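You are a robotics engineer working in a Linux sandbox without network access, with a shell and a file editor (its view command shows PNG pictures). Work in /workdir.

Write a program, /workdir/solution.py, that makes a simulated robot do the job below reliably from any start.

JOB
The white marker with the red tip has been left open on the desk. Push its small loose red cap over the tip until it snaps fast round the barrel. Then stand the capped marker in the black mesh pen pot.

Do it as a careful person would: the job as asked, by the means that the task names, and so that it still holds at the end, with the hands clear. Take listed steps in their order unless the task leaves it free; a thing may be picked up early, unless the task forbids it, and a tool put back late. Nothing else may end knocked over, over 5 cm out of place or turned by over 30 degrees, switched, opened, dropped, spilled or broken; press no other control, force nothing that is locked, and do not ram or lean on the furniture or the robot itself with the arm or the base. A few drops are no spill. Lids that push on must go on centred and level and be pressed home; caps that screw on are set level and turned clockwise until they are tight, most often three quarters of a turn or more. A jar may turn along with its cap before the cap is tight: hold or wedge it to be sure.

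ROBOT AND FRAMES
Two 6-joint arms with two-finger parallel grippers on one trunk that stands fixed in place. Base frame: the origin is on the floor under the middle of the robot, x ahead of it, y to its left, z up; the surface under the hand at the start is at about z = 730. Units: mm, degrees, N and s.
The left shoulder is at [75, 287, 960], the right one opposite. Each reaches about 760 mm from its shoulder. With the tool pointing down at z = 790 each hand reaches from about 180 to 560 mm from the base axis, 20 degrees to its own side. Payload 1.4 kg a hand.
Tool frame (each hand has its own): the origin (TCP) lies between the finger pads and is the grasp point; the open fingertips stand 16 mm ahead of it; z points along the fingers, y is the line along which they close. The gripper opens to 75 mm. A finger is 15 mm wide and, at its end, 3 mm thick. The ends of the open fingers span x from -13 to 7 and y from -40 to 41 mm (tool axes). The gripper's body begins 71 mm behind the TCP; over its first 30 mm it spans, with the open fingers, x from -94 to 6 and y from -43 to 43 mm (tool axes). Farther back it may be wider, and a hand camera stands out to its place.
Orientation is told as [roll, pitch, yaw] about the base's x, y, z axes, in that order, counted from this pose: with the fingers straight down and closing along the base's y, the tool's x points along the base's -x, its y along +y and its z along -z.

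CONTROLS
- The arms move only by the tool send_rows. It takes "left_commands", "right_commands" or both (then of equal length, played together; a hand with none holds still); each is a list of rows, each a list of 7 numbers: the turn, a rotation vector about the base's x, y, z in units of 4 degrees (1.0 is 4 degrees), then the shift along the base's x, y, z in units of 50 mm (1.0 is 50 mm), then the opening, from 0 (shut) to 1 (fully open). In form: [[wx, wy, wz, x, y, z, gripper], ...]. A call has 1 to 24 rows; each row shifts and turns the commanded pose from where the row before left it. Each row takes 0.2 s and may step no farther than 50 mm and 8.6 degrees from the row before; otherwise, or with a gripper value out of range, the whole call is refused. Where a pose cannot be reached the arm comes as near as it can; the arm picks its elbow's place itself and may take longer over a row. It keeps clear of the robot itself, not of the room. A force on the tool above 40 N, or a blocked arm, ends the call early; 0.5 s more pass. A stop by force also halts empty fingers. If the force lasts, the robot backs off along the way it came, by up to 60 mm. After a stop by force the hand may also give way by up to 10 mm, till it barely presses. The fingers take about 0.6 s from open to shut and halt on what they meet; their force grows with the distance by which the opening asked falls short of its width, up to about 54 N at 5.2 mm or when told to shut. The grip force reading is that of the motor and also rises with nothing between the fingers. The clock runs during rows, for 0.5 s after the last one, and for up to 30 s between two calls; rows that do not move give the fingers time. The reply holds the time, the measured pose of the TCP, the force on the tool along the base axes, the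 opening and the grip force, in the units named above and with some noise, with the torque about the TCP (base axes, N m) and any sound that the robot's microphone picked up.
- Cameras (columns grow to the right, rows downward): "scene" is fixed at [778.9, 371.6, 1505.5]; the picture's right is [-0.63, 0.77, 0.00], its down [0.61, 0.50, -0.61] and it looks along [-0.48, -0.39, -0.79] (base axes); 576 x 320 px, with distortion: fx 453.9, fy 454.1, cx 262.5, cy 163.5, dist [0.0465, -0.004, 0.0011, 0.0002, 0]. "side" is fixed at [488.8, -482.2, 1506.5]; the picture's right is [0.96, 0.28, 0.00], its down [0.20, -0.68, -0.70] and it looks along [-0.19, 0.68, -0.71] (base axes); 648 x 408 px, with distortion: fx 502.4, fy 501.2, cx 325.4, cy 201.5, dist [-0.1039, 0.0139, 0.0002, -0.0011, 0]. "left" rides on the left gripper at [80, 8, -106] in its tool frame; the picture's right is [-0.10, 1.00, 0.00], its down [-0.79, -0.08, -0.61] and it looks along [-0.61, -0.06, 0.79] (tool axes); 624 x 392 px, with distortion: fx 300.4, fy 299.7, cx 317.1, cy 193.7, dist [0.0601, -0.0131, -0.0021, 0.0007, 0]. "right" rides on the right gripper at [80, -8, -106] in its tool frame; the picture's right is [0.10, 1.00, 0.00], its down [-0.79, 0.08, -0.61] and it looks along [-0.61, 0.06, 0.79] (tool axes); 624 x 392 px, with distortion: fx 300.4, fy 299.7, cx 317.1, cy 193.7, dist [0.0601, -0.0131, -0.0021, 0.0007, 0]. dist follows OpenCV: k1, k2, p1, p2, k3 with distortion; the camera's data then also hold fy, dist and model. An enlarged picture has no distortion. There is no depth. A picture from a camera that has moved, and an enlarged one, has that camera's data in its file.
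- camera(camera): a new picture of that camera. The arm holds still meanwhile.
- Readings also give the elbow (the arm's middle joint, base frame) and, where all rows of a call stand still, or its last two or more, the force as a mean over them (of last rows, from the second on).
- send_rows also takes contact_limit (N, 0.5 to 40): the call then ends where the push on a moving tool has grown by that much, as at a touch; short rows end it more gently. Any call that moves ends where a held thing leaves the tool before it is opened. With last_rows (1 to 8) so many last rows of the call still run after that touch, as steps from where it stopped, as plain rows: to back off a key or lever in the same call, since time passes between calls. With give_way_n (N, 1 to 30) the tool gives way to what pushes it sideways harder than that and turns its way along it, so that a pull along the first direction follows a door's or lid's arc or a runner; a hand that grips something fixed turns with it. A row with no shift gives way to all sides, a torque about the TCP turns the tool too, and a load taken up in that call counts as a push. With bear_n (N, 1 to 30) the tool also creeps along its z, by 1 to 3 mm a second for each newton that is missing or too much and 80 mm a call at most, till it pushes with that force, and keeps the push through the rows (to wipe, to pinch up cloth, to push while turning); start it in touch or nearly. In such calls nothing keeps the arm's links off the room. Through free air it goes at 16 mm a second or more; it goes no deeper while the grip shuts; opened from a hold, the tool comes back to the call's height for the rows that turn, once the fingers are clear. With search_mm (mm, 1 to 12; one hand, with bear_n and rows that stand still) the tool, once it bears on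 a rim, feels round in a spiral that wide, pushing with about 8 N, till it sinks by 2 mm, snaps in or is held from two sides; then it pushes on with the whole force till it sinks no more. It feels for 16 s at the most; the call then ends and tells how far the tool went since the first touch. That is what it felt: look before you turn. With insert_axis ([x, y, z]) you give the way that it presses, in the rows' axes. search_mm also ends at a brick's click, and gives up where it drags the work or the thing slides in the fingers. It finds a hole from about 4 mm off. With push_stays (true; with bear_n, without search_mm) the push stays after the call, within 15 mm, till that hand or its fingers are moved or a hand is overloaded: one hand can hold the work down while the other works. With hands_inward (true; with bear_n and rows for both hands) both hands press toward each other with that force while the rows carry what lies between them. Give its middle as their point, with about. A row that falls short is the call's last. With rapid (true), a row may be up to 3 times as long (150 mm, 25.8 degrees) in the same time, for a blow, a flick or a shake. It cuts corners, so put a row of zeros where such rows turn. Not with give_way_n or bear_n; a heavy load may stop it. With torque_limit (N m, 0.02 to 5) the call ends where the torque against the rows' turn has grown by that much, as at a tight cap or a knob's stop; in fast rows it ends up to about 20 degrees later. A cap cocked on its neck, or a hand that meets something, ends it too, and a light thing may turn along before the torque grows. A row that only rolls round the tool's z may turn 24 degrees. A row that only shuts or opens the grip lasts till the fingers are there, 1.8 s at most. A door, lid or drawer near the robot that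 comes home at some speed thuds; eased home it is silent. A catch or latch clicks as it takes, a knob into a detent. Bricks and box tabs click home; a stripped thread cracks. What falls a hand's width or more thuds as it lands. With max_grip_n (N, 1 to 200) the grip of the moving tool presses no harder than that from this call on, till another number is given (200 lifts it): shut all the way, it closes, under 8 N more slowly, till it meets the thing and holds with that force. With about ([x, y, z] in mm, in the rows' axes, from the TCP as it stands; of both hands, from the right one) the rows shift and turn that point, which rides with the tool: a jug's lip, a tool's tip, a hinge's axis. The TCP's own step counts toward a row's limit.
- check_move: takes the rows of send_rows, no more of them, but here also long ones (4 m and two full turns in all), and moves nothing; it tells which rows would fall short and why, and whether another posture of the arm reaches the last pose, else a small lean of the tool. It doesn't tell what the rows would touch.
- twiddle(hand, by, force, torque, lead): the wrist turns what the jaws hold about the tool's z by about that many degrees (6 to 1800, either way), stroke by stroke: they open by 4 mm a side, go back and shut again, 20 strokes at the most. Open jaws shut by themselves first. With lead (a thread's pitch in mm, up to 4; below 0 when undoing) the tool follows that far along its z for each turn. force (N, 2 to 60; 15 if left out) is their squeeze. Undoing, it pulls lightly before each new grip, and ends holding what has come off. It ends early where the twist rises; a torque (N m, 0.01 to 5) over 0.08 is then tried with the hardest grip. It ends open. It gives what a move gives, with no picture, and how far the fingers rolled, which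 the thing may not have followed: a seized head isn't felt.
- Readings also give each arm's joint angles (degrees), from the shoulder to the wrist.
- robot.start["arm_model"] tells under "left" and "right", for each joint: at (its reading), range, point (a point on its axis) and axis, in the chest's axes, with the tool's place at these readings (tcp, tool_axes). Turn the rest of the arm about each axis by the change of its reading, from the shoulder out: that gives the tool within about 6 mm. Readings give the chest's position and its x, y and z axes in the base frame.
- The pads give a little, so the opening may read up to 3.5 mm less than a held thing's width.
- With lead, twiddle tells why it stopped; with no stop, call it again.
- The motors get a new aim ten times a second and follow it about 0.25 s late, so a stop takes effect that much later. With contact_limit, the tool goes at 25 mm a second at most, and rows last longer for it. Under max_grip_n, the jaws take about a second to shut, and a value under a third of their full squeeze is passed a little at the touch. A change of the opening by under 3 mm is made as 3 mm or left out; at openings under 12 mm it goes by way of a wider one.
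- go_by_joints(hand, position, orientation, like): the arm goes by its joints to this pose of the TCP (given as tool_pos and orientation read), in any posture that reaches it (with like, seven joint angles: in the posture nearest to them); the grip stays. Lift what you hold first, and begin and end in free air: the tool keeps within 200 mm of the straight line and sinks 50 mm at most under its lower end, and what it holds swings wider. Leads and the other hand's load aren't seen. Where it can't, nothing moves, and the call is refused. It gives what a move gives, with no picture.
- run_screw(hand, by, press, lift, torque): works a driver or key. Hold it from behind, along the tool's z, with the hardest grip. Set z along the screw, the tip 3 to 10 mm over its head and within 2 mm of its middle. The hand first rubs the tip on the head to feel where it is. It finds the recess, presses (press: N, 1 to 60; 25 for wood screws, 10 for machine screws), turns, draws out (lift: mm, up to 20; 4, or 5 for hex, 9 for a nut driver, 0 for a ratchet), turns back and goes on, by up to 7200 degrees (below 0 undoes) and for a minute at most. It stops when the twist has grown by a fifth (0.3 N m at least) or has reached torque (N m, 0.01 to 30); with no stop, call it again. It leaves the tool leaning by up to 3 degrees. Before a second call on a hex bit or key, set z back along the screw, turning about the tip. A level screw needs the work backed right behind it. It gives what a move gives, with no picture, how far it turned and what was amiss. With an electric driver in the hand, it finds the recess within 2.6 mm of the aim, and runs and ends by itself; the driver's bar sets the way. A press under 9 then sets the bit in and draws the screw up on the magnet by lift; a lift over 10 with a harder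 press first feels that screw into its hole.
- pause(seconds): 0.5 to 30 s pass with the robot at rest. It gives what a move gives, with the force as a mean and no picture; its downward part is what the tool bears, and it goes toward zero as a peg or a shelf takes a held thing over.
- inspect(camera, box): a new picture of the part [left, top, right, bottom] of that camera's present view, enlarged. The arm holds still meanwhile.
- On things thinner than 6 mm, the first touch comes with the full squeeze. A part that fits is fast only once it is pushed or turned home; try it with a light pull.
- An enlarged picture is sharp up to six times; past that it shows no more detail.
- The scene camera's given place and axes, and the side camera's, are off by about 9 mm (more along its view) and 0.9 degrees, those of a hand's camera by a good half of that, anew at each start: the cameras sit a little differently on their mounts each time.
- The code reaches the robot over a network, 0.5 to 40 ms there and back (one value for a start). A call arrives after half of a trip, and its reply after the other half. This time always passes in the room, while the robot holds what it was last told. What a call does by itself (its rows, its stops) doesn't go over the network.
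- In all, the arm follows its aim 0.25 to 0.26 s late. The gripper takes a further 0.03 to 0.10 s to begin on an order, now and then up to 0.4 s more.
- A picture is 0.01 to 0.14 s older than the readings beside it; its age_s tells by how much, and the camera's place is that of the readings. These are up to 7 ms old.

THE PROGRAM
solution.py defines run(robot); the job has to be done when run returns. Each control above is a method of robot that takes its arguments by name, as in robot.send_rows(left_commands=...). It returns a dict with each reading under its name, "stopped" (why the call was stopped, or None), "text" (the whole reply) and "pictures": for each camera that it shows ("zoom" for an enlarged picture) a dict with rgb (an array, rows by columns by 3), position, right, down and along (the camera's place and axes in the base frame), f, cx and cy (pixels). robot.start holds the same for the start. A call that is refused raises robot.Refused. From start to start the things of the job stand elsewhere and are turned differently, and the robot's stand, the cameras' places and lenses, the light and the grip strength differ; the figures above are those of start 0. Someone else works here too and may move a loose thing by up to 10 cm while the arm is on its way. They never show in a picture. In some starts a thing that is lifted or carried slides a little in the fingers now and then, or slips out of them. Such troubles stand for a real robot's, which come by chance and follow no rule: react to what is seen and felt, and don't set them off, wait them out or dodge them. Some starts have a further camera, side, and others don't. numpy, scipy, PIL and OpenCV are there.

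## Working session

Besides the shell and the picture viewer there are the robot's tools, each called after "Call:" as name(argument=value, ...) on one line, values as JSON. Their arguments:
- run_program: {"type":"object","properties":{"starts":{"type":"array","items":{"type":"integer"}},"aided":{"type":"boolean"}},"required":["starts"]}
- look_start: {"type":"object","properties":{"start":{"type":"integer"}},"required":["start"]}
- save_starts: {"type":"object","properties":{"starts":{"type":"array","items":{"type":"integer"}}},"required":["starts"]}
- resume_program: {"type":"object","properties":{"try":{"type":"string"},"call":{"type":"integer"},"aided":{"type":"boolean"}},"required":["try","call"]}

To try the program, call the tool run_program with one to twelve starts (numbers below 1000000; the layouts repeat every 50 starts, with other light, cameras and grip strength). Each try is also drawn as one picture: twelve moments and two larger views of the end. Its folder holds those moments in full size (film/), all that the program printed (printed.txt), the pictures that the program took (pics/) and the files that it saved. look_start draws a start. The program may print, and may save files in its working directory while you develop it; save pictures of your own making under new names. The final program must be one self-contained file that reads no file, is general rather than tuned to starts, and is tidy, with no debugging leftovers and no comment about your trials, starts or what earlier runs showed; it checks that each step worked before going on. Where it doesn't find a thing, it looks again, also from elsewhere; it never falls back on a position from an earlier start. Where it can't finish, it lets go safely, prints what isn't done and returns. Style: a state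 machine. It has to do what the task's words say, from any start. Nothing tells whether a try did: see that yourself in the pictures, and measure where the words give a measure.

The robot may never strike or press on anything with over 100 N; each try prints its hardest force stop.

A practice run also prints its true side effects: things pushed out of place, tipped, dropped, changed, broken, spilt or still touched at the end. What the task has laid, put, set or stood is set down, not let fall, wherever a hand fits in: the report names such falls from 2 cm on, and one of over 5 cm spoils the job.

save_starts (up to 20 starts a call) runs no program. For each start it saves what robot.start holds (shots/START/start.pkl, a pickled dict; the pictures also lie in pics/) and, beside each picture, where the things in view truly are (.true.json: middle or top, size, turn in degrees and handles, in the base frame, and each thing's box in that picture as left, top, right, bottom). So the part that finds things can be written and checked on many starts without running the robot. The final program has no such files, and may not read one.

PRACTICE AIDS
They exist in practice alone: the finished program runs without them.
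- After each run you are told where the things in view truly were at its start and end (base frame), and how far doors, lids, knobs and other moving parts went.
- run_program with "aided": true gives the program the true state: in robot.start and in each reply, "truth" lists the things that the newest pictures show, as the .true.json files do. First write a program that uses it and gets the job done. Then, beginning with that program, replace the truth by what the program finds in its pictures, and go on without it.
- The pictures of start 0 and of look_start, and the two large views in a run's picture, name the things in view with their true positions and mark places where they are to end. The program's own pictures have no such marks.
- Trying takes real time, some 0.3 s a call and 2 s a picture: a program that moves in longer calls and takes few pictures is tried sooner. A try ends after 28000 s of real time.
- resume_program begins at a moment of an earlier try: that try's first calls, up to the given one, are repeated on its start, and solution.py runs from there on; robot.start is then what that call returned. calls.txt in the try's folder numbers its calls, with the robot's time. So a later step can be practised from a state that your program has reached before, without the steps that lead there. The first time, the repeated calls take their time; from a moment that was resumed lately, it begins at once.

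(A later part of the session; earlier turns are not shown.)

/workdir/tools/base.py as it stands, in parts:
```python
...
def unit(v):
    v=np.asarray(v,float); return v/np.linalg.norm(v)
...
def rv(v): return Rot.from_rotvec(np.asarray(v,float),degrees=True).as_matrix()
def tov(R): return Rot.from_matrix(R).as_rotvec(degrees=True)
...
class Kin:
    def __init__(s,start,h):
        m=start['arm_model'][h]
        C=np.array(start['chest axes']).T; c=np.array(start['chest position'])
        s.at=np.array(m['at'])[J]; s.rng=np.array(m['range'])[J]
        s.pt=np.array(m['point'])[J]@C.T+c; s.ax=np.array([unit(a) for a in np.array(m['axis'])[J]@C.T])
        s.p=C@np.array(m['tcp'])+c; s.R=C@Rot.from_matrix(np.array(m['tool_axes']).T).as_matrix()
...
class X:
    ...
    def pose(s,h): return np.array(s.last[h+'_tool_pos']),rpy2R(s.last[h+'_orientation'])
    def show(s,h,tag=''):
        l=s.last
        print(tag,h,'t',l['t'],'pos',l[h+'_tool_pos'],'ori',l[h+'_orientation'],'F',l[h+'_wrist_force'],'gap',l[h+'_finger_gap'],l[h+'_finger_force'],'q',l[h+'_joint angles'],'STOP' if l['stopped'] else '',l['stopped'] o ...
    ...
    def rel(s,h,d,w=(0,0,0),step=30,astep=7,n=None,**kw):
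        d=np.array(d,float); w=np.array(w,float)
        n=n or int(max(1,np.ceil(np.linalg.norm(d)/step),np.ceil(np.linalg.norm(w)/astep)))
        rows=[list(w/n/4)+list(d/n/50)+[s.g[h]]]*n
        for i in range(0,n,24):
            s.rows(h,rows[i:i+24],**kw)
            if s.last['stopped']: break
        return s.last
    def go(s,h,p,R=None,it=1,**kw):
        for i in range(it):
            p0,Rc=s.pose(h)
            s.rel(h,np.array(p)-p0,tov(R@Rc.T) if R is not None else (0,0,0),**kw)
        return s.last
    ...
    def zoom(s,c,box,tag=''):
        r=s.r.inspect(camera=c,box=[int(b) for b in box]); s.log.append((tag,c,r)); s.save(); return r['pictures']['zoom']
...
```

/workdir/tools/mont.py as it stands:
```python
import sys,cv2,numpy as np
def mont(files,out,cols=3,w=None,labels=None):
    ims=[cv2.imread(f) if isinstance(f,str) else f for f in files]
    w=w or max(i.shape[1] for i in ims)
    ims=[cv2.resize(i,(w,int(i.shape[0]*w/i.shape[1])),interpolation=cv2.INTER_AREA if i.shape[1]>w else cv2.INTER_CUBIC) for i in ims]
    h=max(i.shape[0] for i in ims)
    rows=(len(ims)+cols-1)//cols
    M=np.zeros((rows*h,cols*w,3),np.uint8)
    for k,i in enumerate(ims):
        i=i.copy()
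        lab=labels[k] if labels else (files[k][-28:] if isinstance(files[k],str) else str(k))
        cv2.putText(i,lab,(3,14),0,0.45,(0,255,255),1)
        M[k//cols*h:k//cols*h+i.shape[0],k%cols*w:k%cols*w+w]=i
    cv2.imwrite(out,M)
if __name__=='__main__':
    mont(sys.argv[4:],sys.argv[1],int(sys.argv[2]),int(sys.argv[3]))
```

View /workdir/viz/a.png

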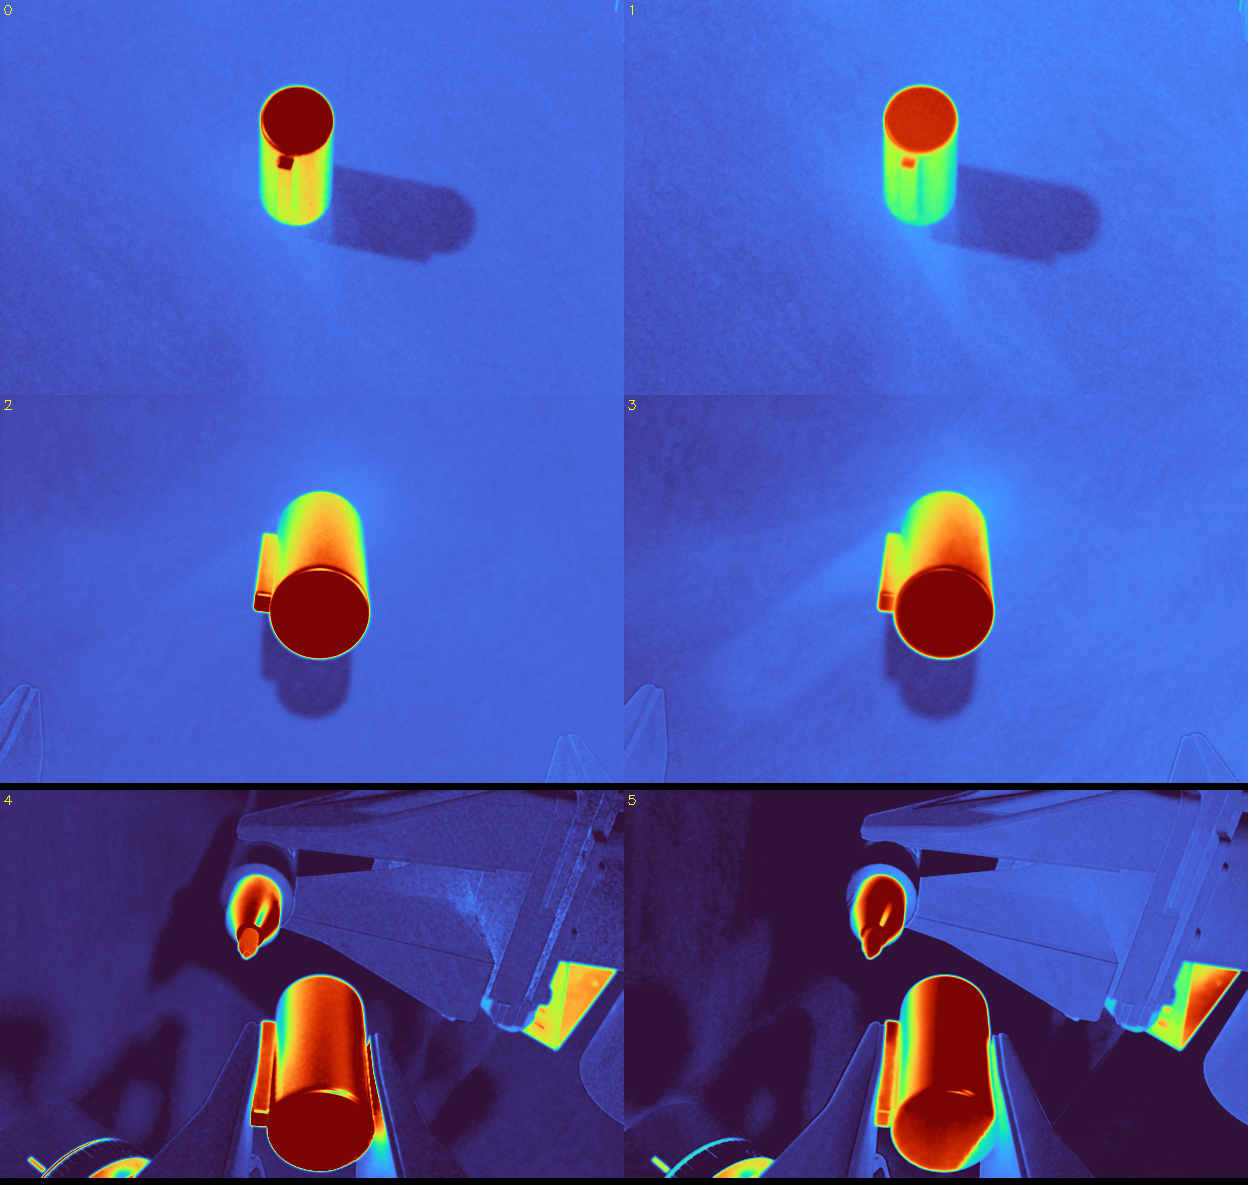

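```bash
cd /workdir; cat > tools/vis.py <<'E'
from scipy.ndimage import map_coordinates
class View:
    def __init__(s,pic,white=None):
        s.pic=pic; s.o=np.array(pic['position'],float); s.C=Rot.from_matrix(np.c_[pic['right'],pic['down'],pic['along']]).as_matrix()
        s.f=pic['f']; s.c=np.array([pic['cx'],pic['cy']])
        rgb=pic['rgb'].astype(np.float32)
        if white is None:
            px=rgb.reshape(-1,3); lum=px.sum(1); white=np.median(px[lum>=np.median(lum)],0); white=white/white.mean()
        s.white=white
        im=cv2.GaussianBlur(rgb,(0,0),0.7)/white.astype(np.float32)
        s.red=np.log((im[...,0]+8)/(np.maximum(im[...,1],im[...,2])+8))
        s.im=im; s.h,s.w=s.red.shape
    def px(s,X):
        X=(np.atleast_2d(X)-s.o)@s.C
        return X[:,:2]/X[:,2:]*s.f+s.c
    def ray(s,uv):
        return np.c_[(np.atleast_2d(uv)-s.c)/s.f,np.ones(len(np.atleast_2d(uv)))]@s.C.T
TH=np.linspace(0,2*np.pi,48,endpoint=False)
CIRC=np.c_[np.cos(TH),np.sin(TH),0*TH]
def rings(*prof): return np.vstack([CIRC*r+[0,0,s] for s,r in prof])
def box(x,y,z): return np.array([[a,b,c] for a in x for b in y for c in z],float)
def cap_parts(r=9,L=40,c0=12,c1=38,cw=2,cr=12,b=.5): return [(rings((0,r),(L-b,r),(L,r-b)),'red'),(box((8,cr),(-cw,cw),(c0,c1)),'red')]
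def mk_parts(r=6.5,l1=15,r2=3.5,l2=24,r3=2.5,l3=29,r4=.8,l4=33,rb=9,Lb=94): return [(rings((0,r),(l1,r),(l2,r2)),'red'),(rings((l2,r3),(l3,r3),(l4,r4)),'red'),(rings((0,rb),(-Lb,rb)),'white')]
def inside(H,uv):
    e=np.roll(H,-1,0)-H; n=np.c_[e[:,1],-e[:,0]]; n/=np.linalg.norm(n,axis=1)[:,None]+1e-12
    return -(uv@n.T-(H*n).sum(1)).max(1)
def outline(v,parts,p,R,step=3.0):
    hulls=[]
    for P,col in parts:
        X=P@R.T+p; uv=v.px(X); k=cv2.convexHull(uv.astype(np.float32),returnPoints=False)[:,0]
        hulls.append((X[k],uv[k],col))
    behind=(v.o-p)@R[:,2]<0
    out=[]
    for i,(X,H,col) in enumerate(hulls):
        e=np.roll(H,-1,0)-H; L=np.linalg.norm(e,axis=1); cum=np.r_[0,np.cumsum(L)]
        t=np.arange(step/2,cum[-1],step if col=='red' else step*2); k=np.searchsorted(cum,t)-1; a=(t-cum[k])/L[k]
        z=(X-v.o)@v.C[:,2]; k2=(k+1)%len(H); b=a*z[k]/(a*z[k]+(1-a)*z[k2])
        Y=X[k]+(X[k2]-X[k])*b[:,None]; uv=H[k]+e[k]*a[:,None]; n=np.c_[e[k,1],-e[k,0]]/L[k,None]
        keep=(uv[:,0]>3)&(uv[:,0]<v.w-4)&(uv[:,1]>3)&(uv[:,1]<v.h-4); kind=np.full(len(uv),1 if col=='red' else 0)
        for j,(_,G,col2) in enumerate(hulls):
            if j==i: continue
            ins=inside(G,uv)>-0.5
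            if col=='red' and col2=='white' and not behind: continue
            if col=='white' and col2=='red' and behind: kind[ins]=-1; continue
            keep&=~ins
        out.append((Y[keep],uv[keep],n[keep],kind[keep]))
    return [np.concatenate(x) for x in zip(*out)]
def edges(v,uv,n,kind,reach):
    s=np.arange(-reach-1.5,reach+1.51,.5)
    P=uv[:,None]+n[:,None]*s[None,:,None]; co=[P[...,1],P[...,0]]
    red=np.clip(map_coordinates(v.red,co,order=1,mode='nearest'),0,0.55)
    im=np.stack([map_coordinates(v.im[...,c],co,order=1,mode='nearest') for c in range(3)],-1)
    fall=(red[:,:-6]-red[:,6:])*kind[:,None]
    g=np.linalg.norm(im[:,4:-2]-im[:,2:-4],axis=2)/(im[:,3:-3].mean(2)+40)
    score=np.where(kind[:,None]!=0,np.sqrt(np.clip(fall,0,None)*g),0.5*np.minimum(g,.3)+0.02*g)
    s=s[3:-3]
    k=np.argmax(score*(1-0.3*(s/reach)**2),1); r=np.arange(len(k))
    w=np.maximum(g-0.6*g[r,k][:,None],0)*(np.abs(s[None]-s[k][:,None])<=1.5)
    return (w*s).sum(1)/(w.sum(1)+1e-9),score[r,k]
def refine(v,parts,p,R,reaches=(12,10,8,6,4,3,2,2),sp=30,sa=10,useW=0.5):
    p0,Ri=p.copy(),R.copy()
    for reach in reaches:
        X,uv,n,kind=outline(v,parts,p,R)
        off,sc=edges(v,uv,n,kind,reach)
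        w0=np.clip((sc-0.015)/0.04,0,1)*np.where(kind==0,useW,1)
        d=v.ray(uv); N=np.c_[n,-((uv-v.c)/v.f*n).sum(1)]@v.C.T
        G=N*(v.f/((X-v.o)@v.C[:,2]))[:,None]
        A=np.c_[G,np.radians(np.cross(X-p,G))]
        prior=np.r_[p0-p,tov(Ri@R.T)]; W=np.diag(np.r_[[sp]*3,[sa]*3]**-2.0)*9
        x=np.zeros(6)
        for it in range(6):
            r=off-A@x; w=w0/(1+(r/max(0.4,reach/(2+it)))**2)
            H=A.T@(A*w[:,None])+W
            x=np.linalg.solve(H,A.T@(w*off)+W@prior)
        p=p+x[:3]; R=rv(x[3:])@R
    r=off-A@x; good=(np.abs(r)<1)&(sc>0.04)
    return p,R,good[kind!=0].mean(),(w0*np.minimum(r*r,1)).sum()/w0.sum(),np.linalg.inv(H)*9,(uv+n*off[:,None],good)
def slide(v,parts,p,R,reach=1e9):
    hs=[cv2.convexHull(v.px(P@R.T+p).astype(np.float32))[:,0] for P,c in parts if c=='red']
    allp=np.vstack(hs); lo=np.floor(allp.min(0))-8; hi=np.ceil(allp.max(0))+8
    T=np.zeros((int(hi[1]-lo[1]),int(hi[0]-lo[0])),np.uint8)
    for H in hs: cv2.fillConvexPoly(T,np.round(H-lo).astype(np.int32),1)
    ring=cv2.dilate(T,np.ones((13,13)))-T
    Kk=T/T.sum()-ring/ring.sum()
    S=cv2.filter2D(np.clip(v.red,0,.5),-1,Kk.astype(np.float32),borderType=cv2.BORDER_CONSTANT)
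    c=lo+[T.shape[1]//2,T.shape[0]//2]
    yy,xx=np.mgrid[:v.h,:v.w]; z=(p-v.o)@v.C[:,2]
    S[np.hypot(xx-c[0],yy-c[1])>reach*v.f/z]=-1
    k=np.unravel_index(S.argmax(),S.shape)[::-1]
    m=np.vstack([P for P,c_ in parts if c_=='red']).mean(0)@R.T+p
    d0=unit(m-v.o); d1=unit(v.ray(v.px(m)+k-c)[0])
    Q=rv(np.degrees(np.cross(d0,d1)))
    return Q@(p-v.o)+v.o,Q@R,S.max()
def frame_z(a,hint=(0.3,0.5,0.8)):
    a=unit(a); y=unit(np.cross(a,hint)); return np.c_[np.cross(y,a),y,a]
def draw(v,parts,p,R,pts=None,im=None,k=1):
    if im is None: im=cv2.resize(np.ascontiguousarray(v.pic['rgb'][...,::-1]),None,fx=k,fy=k,interpolation=cv2.INTER_CUBIC)
    X,uv,n,kind=outline(v,parts,p,R,1.0/k)
    for u,w in (uv+.5)*k-.5: im[int(round(w)),int(round(u))]=(0,255,0)
    if pts is not None:
        for (u,w),g in zip((pts[0]+.5)*k-.5,pts[1]): cv2.circle(im,(int(round(u)),int(round(w))),1,(255,255,0) if g else (255,0,255),-1)
    return im
E
cat > tools/t1.py <<'E'
exec(open('tools/base.py').read()); exec(open('tools/vis.py').read())
import sys,json; sys.path.insert(0,'tools'); from mont import mont
def load(f):
    pic=json.load(open(f'runs/{f}.json')); pic['rgb']=cv2.imread(f'runs/{f}.png')[...,::-1]; return View(pic)
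a=rv([0,0,240])@rv([0,-40,0])@np.array([1.,0,0])
sh=np.array([377,36,820.])+a*30.5
S=[('004_start0/pics/001_zoom','cap',[400,-132,730],rv([0,0,-90])),('004_start0/pics/003_zoom','cap',[400,-132,730],rv([0,0,-90])),('004_start0/pics/031_zoom','cap',[400,-132,730],rv([0,0,-90])),('005_start0/pics/027_zoom','cap',[400,-132,730],rv([0,0,-90])),('005_start0/pics/032_zoom','cap',[400,-132,730],rv([0,0,-90])),
('005_start0/pics/057_zoom','cap',np.array([348,-22,893.])-a*20,frame_z(a,[0,0,-1])),
('004_start0/pics/002_zoom','tip',[286.5,29,739],frame_z([-1,0,0])),('004_start0/pics/004_zoom','tip',[286.5,29,739],frame_z([-1,0,0])),('004_start0/pics/034_zoom','tip',[286.5,29,739],frame_z([-1,0,0])),('005_start0/pics/013_zoom','tip',[286.5,29,739],frame_z([-1,0,0])),
('005_start0/pics/058_zoom','tip',sh,frame_z(a)),('005_start0/pics/057_zoom','tip',sh,frame_z(a)),('005_start0/pics/004_zoom','tip',[286.5,29,739],frame_z([-1,0,0]))]
data=[]
for f,kind,P,R in S:
    v=load(f); parts=cap_parts() if kind=='cap' else mk_parts(); P=np.array(P,float)
    p,R,s=slide(v,parts,P,R,30)
    p,R,q,e,cov,pts=refine(v,parts,p,R)
    data.append([f,kind,P,v,p,R])
def total(kind,kw):
    t=0
    for d in data:
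        if d[1]==kind:
            p,R,q,e,cov,pts=refine(d[3],(cap_parts if kind=='cap' else mk_parts)(**kw),d[4],d[5],(3,2,2),useW=1); t+=e+(1-q)*.5
    return t
par={'cap':dict(r=9,c0=12,c1=38,cw=2,cr=12,b=.5),'tip':dict(r=6.5,l1=15,r2=3.5,l2=24,r3=2.5,l3=29,r4=.8,l4=33,rb=9,Lb=94)}
for kind,kw in par.items():
    best=total(kind,kw)
    for st in (1,.5,.5,.25,.25,.1,.1,.05):
        for k in kw:
            if k=='rb': continue
            for sg in (1,-1):
                for rep in range(4):
                    k2=dict(kw); k2[k]+=sg*st*(1 if k[0] in 'lLc' else .4); t=total(kind,k2)
                    if t<best: best=t; kw.update(k2)
                    else: break
        for d in data:
            if d[1]==kind: d[4],d[5]=refine(d[3],(cap_parts if kind=='cap' else mk_parts)(**kw),d[4],d[5],(4,3,2,2))[:2]
    print(kind,best,{k:round(x,2) for k,x in kw.items()})
ims=[]
for f,kind,P,v,p,R in data:
    parts=(cap_parts if kind=='cap' else mk_parts)(**par[kind])
    p,R,q,e,cov,pts=refine(v,parts,p,R)
    print(f,kind,(p-P).round(1),R[:,2].round(3),np.linalg.norm(p-v.o).round(1),np.linalg.norm(P-v.o).round(1),round(q,2),round(e,3),np.sqrt(np.diag(cov)).round(2))
    im=draw(v,parts,p,R,pts,k=2); c=(v.px(p+R[:,2]*12)[0]*2).astype(int); x0=np.clip(c[0]-225,0,im.shape[1]-450); y0=np.clip(c[1]-225,0,im.shape[0]-450)
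    ims.append(im[y0:y0+450,x0:x0+450])
mont(ims[1:],'viz/a.png',4,450)
E
time python3 tools/t1.py
```

```text
cap 0.9654976628930195 {'r': 9.04, 'c0': 13.25, 'c1': 37.75, 'cw': 2, 'cr': 12, 'b': 0.1}
tip 2.245839715318008 {'r': 6.7, 'l1': 15.5, 'r2': 3.3, 'l2': 24, 'r3': 2.3, 'l3': 31.0, 'r4': 0.9, 'l4': 29, 'rb': 9, 'Lb': 94}
004_start0/pics/001_zoom cap [-19.5  -2.7   4.5] [0.02  0.013 1.   ] 1004.7 999.3 0.99 0.032 [ 6.05  7.69 12.16  1.93  1.48  4.9 ]
004_start0/pics/003_zoom cap [-7.1  8.9  2.1] [ 0.009 -0.022  1.   ] 859.0 856.4 0.99 0.082 [1.01 3.72 8.37 0.94 0.41 8.05]
004_start0/pics/031_zoom cap [-4.3  1.   1. ] [-0.005 -0.01   1.   ] 218.9 221.3 0.96 0.032 [0.38 0.14 1.19 0.25 0.51 1.63]
005_start0/pics/027_zoom cap [-4.2  1.  -0.1] [-0.005 -0.01   1.   ] 191.9 193.5 0.95 0.018 [0.44 0.17 1.14 0.31 0.67 1.92]
005_start0/pics/032_zoom cap [-4.1  0.8  0.1] [-0.015 -0.01   1.   ] 159.3 161.4 0.95 0.025 [0.3  0.13 0.58 0.24 0.55 1.65]
005_start0/pics/057_zoom cap [-3.7  0.   3.1] [-0.434 -0.624  0.65 ] 156.0 160.5 0.51 0.476 [0.86 0.51 0.63 0.97 1.47 1.15]
004_start0/pics/002_zoom tip [-25.5  -6.5  -1.7] [-0.995 -0.051 -0.09 ] 990.1 973.3 0.83 0.325 [13.7   8.94 19.84  9.89  3.08  1.6 ]
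004_start0/pics/004_zoom tip [-4.   2.2  9.1] [-0.984  0.105 -0.145] 938.8 944.1 0.58 0.39 [2.34 5.57 8.22 9.76 2.46 2.01]
004_start0/pics/034_zoom tip [ -0.4 -18.7 -11.4] [-1.    -0.003 -0.01 ] 208.1 195.5 0.94 0.081 [0.21 0.22 1.41 8.31 2.89 0.48]
005_start0/pics/013_zoom tip [  1.  -15.9  -6.6] [-1.    0.    0.02] 138.2 130.2 0.93 0.173 [0.44 0.15 0.71 9.59 3.66 0.69]
005_start0/pics/058_zoom tip [ 5.7 -6.3 -6.4] [-0.388 -0.653  0.65 ] 137.3 129.9 0.92 0.161 [0.22 0.43 0.75 5.6  6.47 6.22]
005_start0/pics/057_zoom tip [  8.9   8.9 -11.1] [-0.38  -0.677  0.631] 216.3 199.8 0.83 0.419 [3.65 2.54 3.57 3.74 6.61 6.44]
005_start0/pics/004_zoom tip [  0.7 -17.6  -9.3] [-0.999  0.001 -0.037] 177.9 167.4 1.0 0.148 [0.61 0.25 1.65 9.54 3.21 0.62]
real	0m9.837s
user	0m9.513s
sys	0m0.275s
```

View /workdir/viz/a.png

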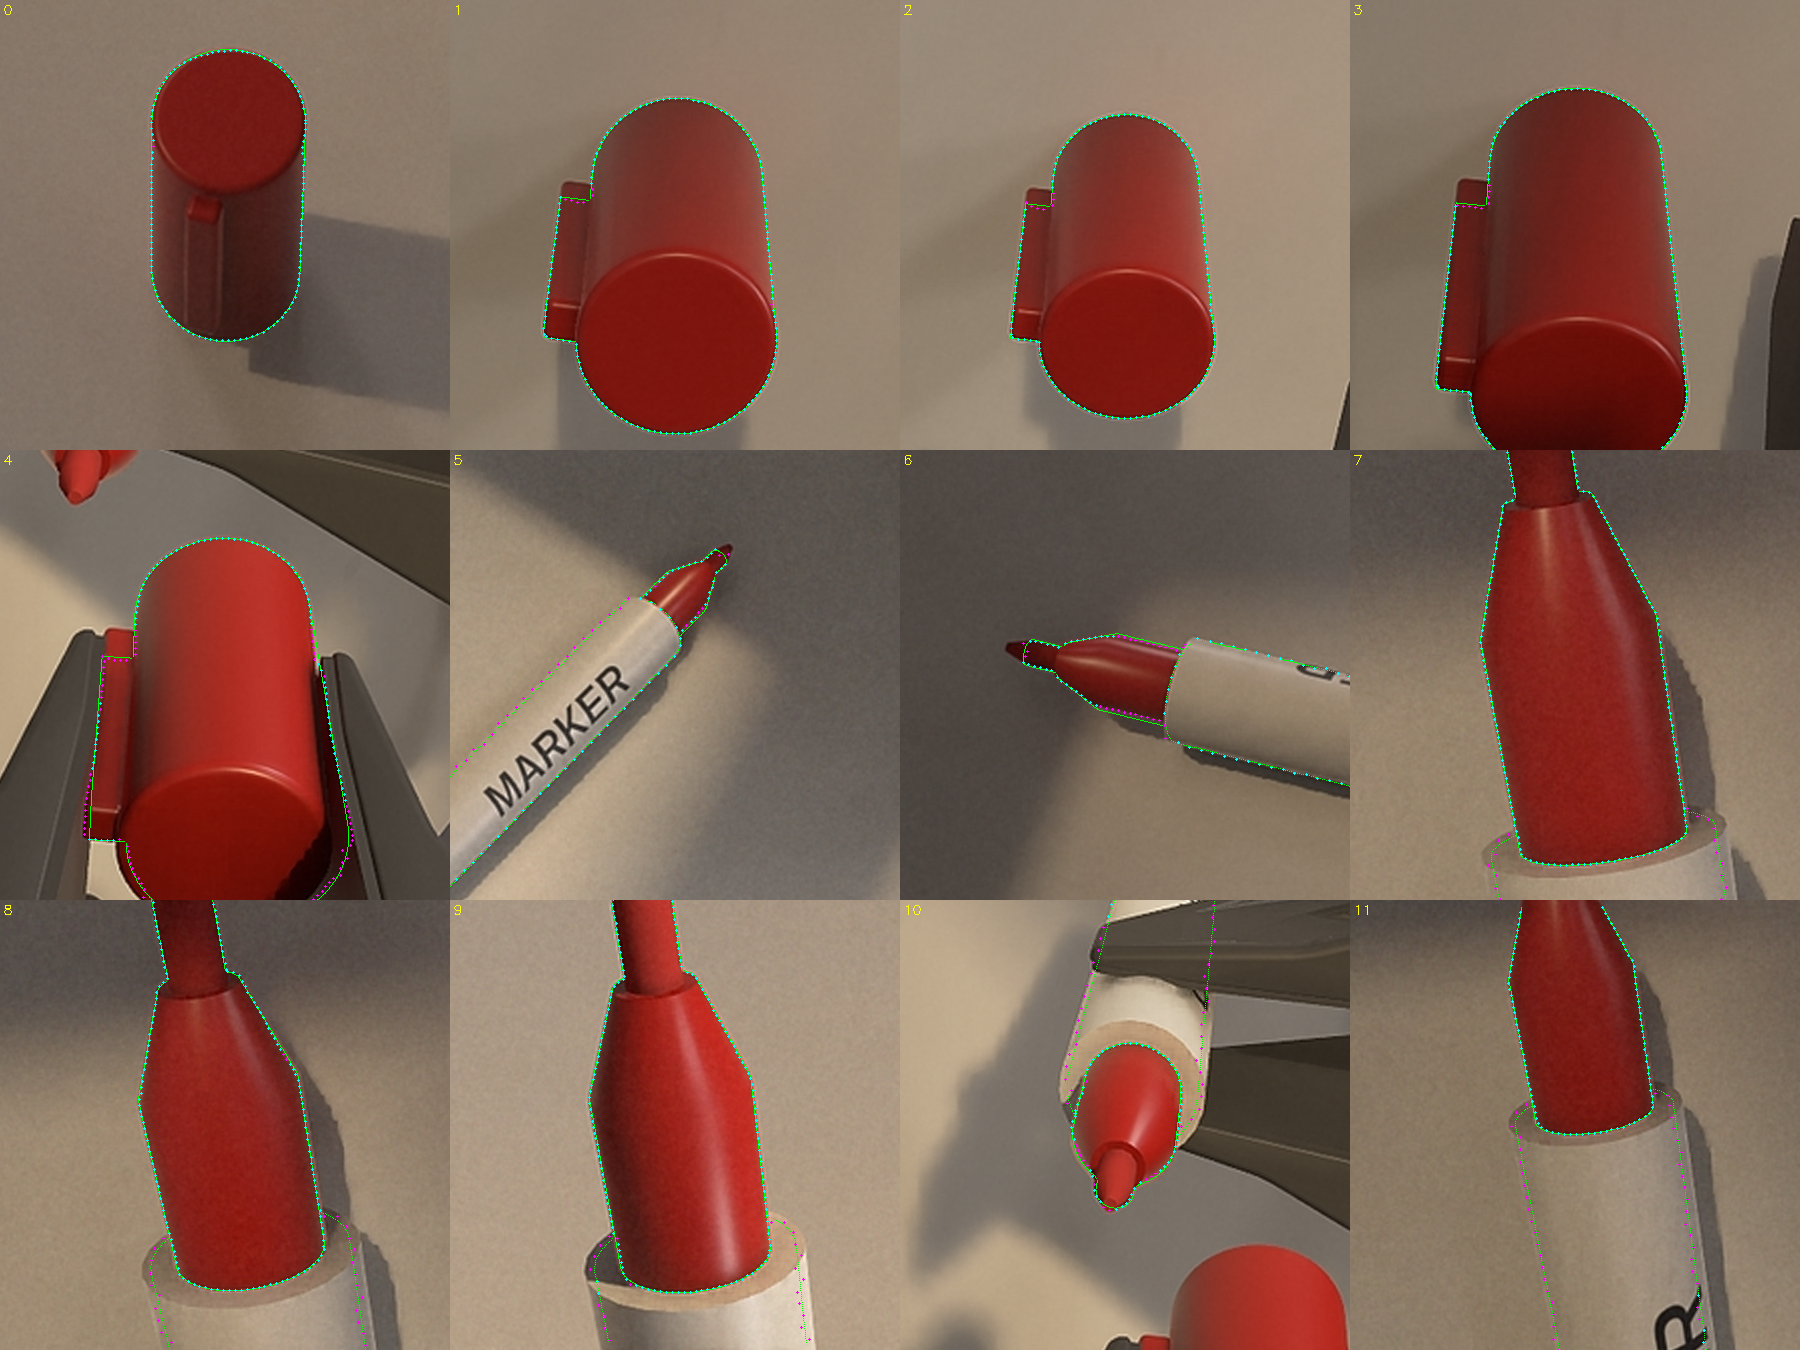

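```bash
cd /workdir; sed -i "s/c0=12,c1=38,cw=2,cr=12,b=.5/c0=10,c1=38,cw=2,cr=12,b=.3/; s/r=6.5,l1=15,r2=3.5,l2=24,r3=2.5,l3=29,r4=.8,l4=33/r=6.2,l1=14,r2=3.1,l2=22.5,r3=2.1,l3=29,r4=.9,l4=33/" tools/vis.py tools/t1.py; sed -i "s/^('005_start0\/pics\/057_zoom','cap'.*$//" tools/t1.py; sed -i "s/if k=='rb': continue/if k in('rb','b'): continue/" tools/t1.py; python3 tools/t1.py
```

```text
cap 0.2181313402694576 {'r': 9.12, 'c0': 9.05, 'c1': 37.8, 'cw': 2, 'cr': 12.1, 'b': 0.3}
tip 1.3713871183660788 {'r': 6.06, 'l1': 13.85, 'r2': 2.74, 'l2': 22.4, 'r3': 2.1, 'l3': 30.05, 'r4': 0.94, 'l4': 32.0, 'rb': 9, 'Lb': 92.9}
004_start0/pics/001_zoom cap [-23.2  -7.4  -2.8] [ 0.009 -0.001  1.   ] 1014.1 999.3 0.99 0.041 [ 6.03  7.65 12.12  1.98  1.54  4.89]
004_start0/pics/003_zoom cap [-7.9 12.  -4.7] [ 0.007 -0.014  1.   ] 866.5 856.4 0.99 0.081 [0.98 3.56 8.03 0.91 0.42 8.05]
004_start0/pics/031_zoom cap [-3.8  1.  -0.3] [-0.   -0.01  1.  ] 220.3 221.3 0.99 0.027 [0.37 0.13 1.16 0.24 0.49 1.19]
005_start0/pics/027_zoom cap [-3.7  1.1 -1. ] [ 0.001 -0.01   1.   ] 193.0 193.5 0.99 0.023 [0.43 0.16 1.13 0.3  0.65 1.52]
005_start0/pics/032_zoom cap [-3.7  0.8 -0.5] [-0.006 -0.008  1.   ] 160.0 161.4 1.0 0.029 [0.32 0.11 0.65 0.25 0.63 1.66]
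004_start0/pics/002_zoom tip [-6.3  6.7 27.3] [-1.    -0.012 -0.012] 952.8 973.3 0.95 0.145 [10.47  6.86 15.2   9.98  2.83  1.2 ]
004_start0/pics/004_zoom tip [-4.5  0.1 12.2] [-1.     0.021 -0.019] 935.2 944.1 0.93 0.215 [1.35 3.23 4.77 9.95 2.4  1.61]
004_start0/pics/034_zoom tip [ -5.3 -16.    7.8] [-1.    -0.003 -0.003] 188.1 195.5 0.88 0.102 [0.22 0.15 1.02 8.21 1.82 0.31]
005_start0/pics/013_zoom tip [ -4.8 -13.7   5. ] [-1.    -0.004  0.011] 125.1 130.2 0.93 0.131 [0.36 0.14 0.68 8.62 1.78 0.37]
005_start0/pics/058_zoom tip [ 5.8 -3.3  6.4] [-0.374 -0.623  0.687] 124.2 129.9 0.81 0.29 [0.18 0.34 0.76 4.87 5.79 6.37]
005_start0/pics/057_zoom tip [-6.2 -0.6  3. ] [-0.42  -0.652  0.631] 193.6 199.8 0.92 0.23 [2.17 1.47 2.07 3.97 6.12 5.88]
005_start0/pics/004_zoom tip [ -5.3 -15.1   6.2] [-1.    -0.002  0.002] 161.1 167.4 1.0 0.045 [0.5  0.2  1.29 9.39 1.98 0.32]
```

```bash
cd /workdir; sed -i "s/r=9,L=40,c0=10,c1=38,cw=2,cr=12,b=.3/r=9.1,L=40,c0=9,c1=37.8,cw=2,cr=12.1,b=.3/; s/r=6.2,l1=14,r2=3.1,l2=22.5,r3=2.1,l3=29,r4=.9,l4=33,rb=9,Lb=94/r=6.15,l1=14,r2=2.9,l2=22.8,r3=2.1,l3=28,r4=.9,l4=32.7,rb=9.05,Lb=94.3/" tools/vis.py
cat > tools/e3.py <<'E'
def tr(x):
    print([ (t['name'],t['centre'],t['yaw'],t['tilt']) for t in x.last['truth'] if 'marker' in t['name']])
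def run(robot):
    x=X(robot); x.g={'left':0,'right':0}
    def measure(slidem=True):
        pL,RL=x.pose('left'); pR,RR=x.pose('right')
        out={}
        for h,bx in(('left',[317-135,0,317+115,157]),('right',[317-125,60,317+125,217])):
            v=View(x.zoom(h,bx))
            m0=pL+RL@[20,0,10]; Rm=frame_z(RL[:,0]); c0=pR+RR@[0,0,32]; Rc=np.c_[-RR[:,1],-RR[:,0],-RR[:,2]]
            p,R,s=slide(v,mk_parts(),m0,Rm,20); m,Rm,q1,e,cov,pts=refine(v,mk_parts(),p,R,sp=5,sa=3)
            im=draw(v,mk_parts(),m,Rm,pts)
            p,R,s=slide(v,cap_parts(),c0,Rc,20); c,Rc,q2,e,cov,pts=refine(v,cap_parts(),p,R,sp=5,sa=3)
            im=draw(v,cap_parts(),c,Rc,pts,im); cv2.imwrite(f'm{len(x.log)}.png',im)
            a=Rm[:,2]; y=unit(x.pose(h)[1][:,1]-a*(a@x.pose(h)[1][:,1]))
            print(h,'gap',((c-m)@a).round(1),'lat',((c-m)@y).round(2),'ang',np.degrees(Rc[:,2]@y).round(1),'other',((c-m)@np.cross(a,y)).round(1),np.degrees(Rc[:,2]@np.cross(a,y)).round(1),round(q1,2),round(q2,2),(RL.T@(m-pL)).round(1),(RR.T@(c-pR)).round(1))
            out[h]=((c-m)@a,y*((c-m)@y),a)
        return out
    for i in range(3):
        o=measure()
        p,R=x.pose('right'); a=o['left'][2]
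        x.go('right',p-o['left'][1]-o['right'][1]-a*(o['left'][0]-37),R,it=3,step=5); x.show('right')
    o=measure(); p,R=x.pose('right'); a=o['left'][2]; p=p-o['left'][1]-o['right'][1]
    for i in range(1,30):
        cur,_=x.pose('right'); e=p-cur; e-=a*(e@a)
        x.rel('right',-a*2.5+e*0.7); l=x.last
        print(i,'right in',((p-x.pose('right')[0])@a).round(1),'left',(x.pose('left')[0]@a).round(1),'FR',(np.array(l['right_wrist_force'])@a).round(1),'FL',(np.array(l['left_wrist_force'])@a).round(1),l['left_wrist_force'],l['stopped'],[k for k in l if 'sound' in k or 'hear' in k or 'micro' in k], [t for t in l['text'].split('\n') if not t.startswith(('left','right','chest','t:'))])
        if i%4==0: x.zoom('left',[317-135,30,317+115,187]); tr(x)
        if l['stopped'] or abs(np.array(l['left_wrist_force'])@a)>30: break
    x.zoom('left',[317-135,30,317+115,187]); x.zoom('right',[317-125,60,317+125,217]); tr(x)
E
cat tools/base.py tools/vis.py tools/e3.py > solution.py; tail -3 runs/005_start0/calls.txt
```

```text
55 31.5 s camera
56 31.5 s inspect
57 31.6 s inspect
```

Call:
resume_program(try="005_start0", call=48, aided=true)

```text
start 0: the program ran to its end; ended at 63 s after 55 calls; force stops 0; side effects: work marker is still touched; work marker/cap is still touched; picture: runs/006_start0/film.png
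truly, at the start (base frame, mm): marker middle [317.0, 29.0, 739.0], turned -90.0 degrees; pen pot middle [565.0, 198.0, 779.0], turned -112.0 degrees; marker cap middle [400.0, -132.0, 750.0], turned -90.0 degrees; ink pad lid middle [310.0, 290.0, 742.0], turned to -0.0 degrees (shut 0.0, open 170.0); ink pad middle [314.0, 290.0, 735.0], turned -90.0 degrees; dial middle [500.0, -70.0, 778.0], turned to 0.0 degrees (shut 0.0, open 355.0); kitchen timer middle [500.0, -70.0, 747.0], turned -90.0 degrees; headphones middle [350.0, -370.0, 767.0], turned -70.0 degrees; pencil middle [530.0, -250.0, 734.0], turned -80.0 degrees; eraser middle [510.0, -330.0, 736.0], turned -65.0 degrees
truly, at the end (base frame, mm): marker middle [378.0, 37.0, 819.0], turned -56.0 degrees; pen pot middle [565.0, 198.0, 779.0], turned -112.0 degrees; marker cap middle [291.0, 36.0, 849.0], turned -120.0 degrees; dial middle [500.0, -70.0, 778.0], turned to 0.0 degrees (shut 0.0, open 355.0); kitchen timer middle [500.0, -70.0, 747.0], turned -90.0 degrees; ink pad lid middle [310.0, 290.0, 742.0], turned to -0.0 degrees (shut 0.0, open 170.0); ink pad middle [314.0, 290.0, 735.0], turned -90.0 degrees; pencil middle [530.0, -250.0, 734.0], turned -80.0 degrees; stapler arm middle [711.0, -10.0, 771.0], turned to -0.0 degrees (shut 0.0, open 9.0); stapler middle [710.0, -10.0, 746.0], turned -10.0 degrees; rubber stamp middle [700.0, 230.0, 769.0], turned 0.0 degrees; eraser middle [510.0, -330.0, 736.0], turned -65.0 degrees; hole punch lever middle [730.0, -191.0, 788.0], turned to -0.0 degrees (shut 0.0, open 16.0); headphones middle [350.0, -370.0, 767.0], turned -70.0 degrees; hole punch middle [740.0, -190.0, 749.0], turned -85.0 degrees
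truly, parts that move: ink pad lid turns from 0 (shut) to 170 (open) degrees: -0 at the start, -0 to -0 on the way, -0 at the end; dial turns from 0 (shut) to 355 (open) degrees: 0 at the start, 0 to 0 on the way, 0 at the end; stapler arm turns from 0 (shut) to 9 (open) degrees: -0 at the start, -0 to -0 on the way, -0 at the end; hole punch lever turns from 0 (shut) to 16 (open) degrees: -0 at the start, -0 to -0 on the way, -0 at the end
7.0, 819.0], -57.0, 51), ('marker cap', [267.0, -3.0, 891.0], -119.0, 50)]
5 right in 9.6 left 379.6 FR 1.3 FL 0.9 [-1.3, -0.2, 0.4] None [] []
6 right in 12.1 left 379.6 FR 2.6 FL 0.8 [-2.4, 0.9, 0.7] None [] []
7 right in 15.0 left 379.6 FR 4.4 FL 1.9 [-2.4, -0.6, 0.9] None [] []
8 right in 17.3 left 379.6 FR 3.1 FL 1.2 [-2.8, 0.5, 0.7] None [] []
[('marker', [378.0, 37.0, 819.0], -57.0, 51), ('marker cap', [271.0, 4.0, 885.0], -120.0, 50)]
9 right in 20.3 left 379.6 FR 3.2 FL 0.6 [-1.1, 0.4, 0.7] None [] []
10 right in 22.7 left 379.6 FR 3.8 FL 0.7 [-2.1, 1.0, 0.9] None [] []
11 right in 24.1 left 379.6 FR 4.1 FL 0.5 [-1.1, 0.2, 0.3] None [] []
12 right in 26.8 left 379.6 FR 3.0 FL 0.9 [-1.5, 0.5, 1.0] None [] []
[('marker', [378.0, 37.0, 819.0], -57.0, 51), ('marker cap', [274.0, 9.0, 877.0], -120.0, 50)]
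13 right in 29.9 left 379.6 FR 5.5 FL 0.5 [-1.6, 0.3, 0.2] None [] []
14 right in 32.2 left 379.6 FR 5.8 FL 1.1 [-1.8, -0.2, 0.4] None [] []
15 right in 34.5 left 379.6 FR 2.6 FL 0.5 [-2.4, 1.0, 0.3] None [] []
16 right in 37.0 left 379.6 FR 2.4 FL 1.5 [-2.3, 0.6, 1.6] None [] []
[('marker', [378.0, 37.0, 819.0], -57.0, 51), ('marker cap', [279.0, 15.0, 871.0], -120.0, 50)]
17 right in 39.7 left 379.6 FR 4.3 FL 0.4 [-1.5, -0.4, -0.6] None [] []
18 right in 42.0 left 379.5 FR 2.5 FL 0.5 [-2.2, 0.4, -0.1] None [] []
19 right in 44.4 left 379.5 FR 3.4 FL 1.0 [-1.2, -0.4, 0.4] None [] []
20 right in 47.3 left 379.5 FR 2.7 FL 0.2 [-0.8, 0.1, 0.0] None [] []
[('marker', [378.0, 37.0, 819.0], -56.0, 51), ('marker cap', [282.0, 22.0, 863.0], -120.0, 50)]
21 right in 49.6 left 379.5 FR 4.2 FL 0.8 [-2.0, 0.4, 0.4] None [] []
22 right in 51.9 left 379.5 FR 3.5 FL 1.3 [-2.8, -0.1, 0.2] None [] []
23 right in 54.7 left 379.5 FR 3.5 FL 1.4 [-1.8, -0.3, 0.8] None [] []
24 right in 56.7 left 379.5 FR 3.4 FL 1.2 [-1.7, -0.1, 0.7] None [] []
[('marker', [378.0, 37.0, 819.0], -56.0, 51), ('marker cap', [286.0, 28.0, 857.0], -120.0, 50)]
25 right in 59.3 left 379.5 FR 4.4 FL 1.7 [-2.3, 0.0, 1.3] None [] []
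26 right in 61.3 left 379.4 FR 4.2 FL 1.2 [-2.7, 0.1, 0.3] None [] []
27 right in 64.0 left 379.4 FR 3.1 FL 0.1 [-1.4, 1.1, 0.5] None [] []
28 right in 66.2 left 379.4 FR 2.7 FL 0.6 [-1.8, 0.4, 0.3] None [] []
[('marker', [378.0, 37.0, 819.0], -56.0, 51), ('marker cap', [290.0, 34.0, 851.0], -120.0, 50)]
29 right in 68.7 left 379.4 FR 2.9 FL 1.8 [-2.8, -0.4, 0.7] None [] []
[('marker', [378.0, 37.0, 819.0], -56.0, 51), ('marker cap', [291.0, 36.0, 849.0], -120.0, 50)]
```

```bash
cd /workdir; R=runs/006_start0; head -12 $R/printed.txt; python3 tools/mont.py viz/a.png 2 624 $R/m{1,2,3,4}.png
```

```text
solution.py:154: RuntimeWarning: invalid value encountered in scalar divide
  return p,R,good[kind!=0].mean(),(w0*np.minimum(r*r,1)).sum()/w0.sum(),np.linalg.inv(H)*9,(uv+n*off[:,None],good)
left gap 28.0 lat -18.08 ang -3.6 other -21.0 8.7 0.84 0.0 [22.  -7.7  7.1] [-21.5   8.   46.4]
right gap 44.9 lat 16.87 ang 0.4 other -6.0 0.0 0.9 0.73 [19.1  3.1 10.4] [ 1.4 -0.3 31.7]
 right t 34.6 pos [320.2, -33.8, 893.5] ori [50.7, -0.4, -30.5] F [3.4, 0.9, -0.1] gap 20.3 54.2 q [29.9, 2.4, 0.0, 144.9, -14.1, 67.7, 69.9]  
left gap 27.8 lat -22.36 ang -5.3 other -5.6 11.6 0.84 0.0 [22.  -7.9  7.1] [-43.4   8.9  54.8]
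right gap 51.8 lat 1.39 ang 0.2 other 12.5 -0.4 0.54 0.65 [20.5  2.  10.9] [ 1.2 -0.  31.9]
 right t 37.9 pos [297.0, -29.9, 898.4] ori [50.6, -0.3, -30.6] F [1.0, 0.2, 1.3] gap 20.3 54.1 q [33.4, -2.4, 0.0, 148.5, -13.7, 70.4, 72.6]  
left gap 28.9 lat -22.4 ang -8.2 other 0.0 14.1 0.85 0.0 [22.1 -7.8  7.2] [-65.4   5.   63.3]
right gap 62.8 lat -9.19 ang 1.0 other 34.8 2.2 0.16 0.73 [17.9  4.7  1.1] [ 1.6 -0.3 32.1]
 right t 41.3 pos [276.5, -19.0, 910.5] ori [50.4, -0.4, -30.6] F [2.9, 1.4, -0.8] gap 20.3 53.8 q [38.2, -7.3, 0.0, 149.3, -10.5, 74.0, 75.9]  
left gap 30.3 lat -16.89 ang -10.9 other 2.4 16.7 0.85 0.0 [22.  -7.8  7.2] [-83.   -5.9  70.7]
```

View /workdir/viz/a.png

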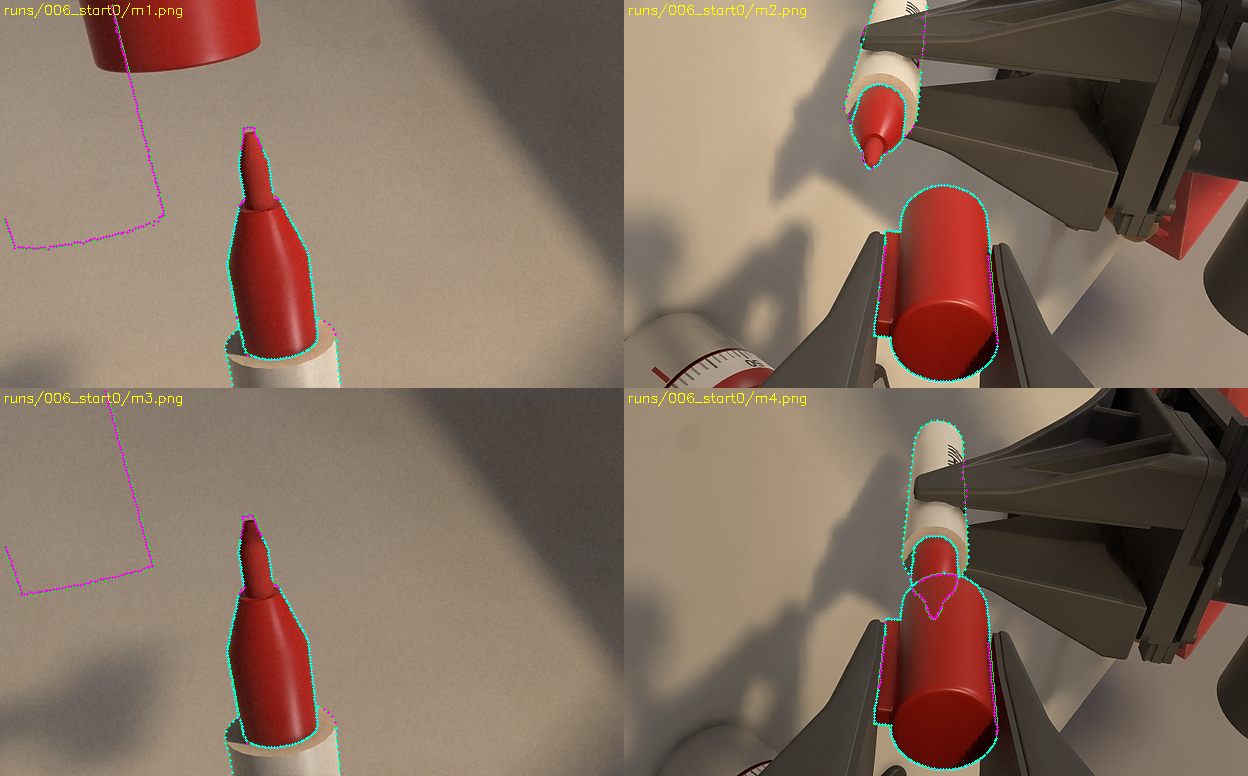

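```bash
cd /workdir; cat > tools/t3.py <<'E'
import cv2,numpy as np,sys
sys.path.insert(0,'tools'); from mont import mont
ims=[]
for f in ['runs/004_start0/pics/033_left.png','runs/004_start0/pics/040_left.png']:
    im=cv2.imread(f)[140:350,50:550]; im=cv2.resize(np.clip(im*1.5,0,255).astype(np.uint8),None,fx=3,fy=3,interpolation=cv2.INTER_CUBIC); ims.append(im)
mont(ims,'viz/a.png',1,1500)
E
python3 tools/t3.py
```

```text
(no output)
```

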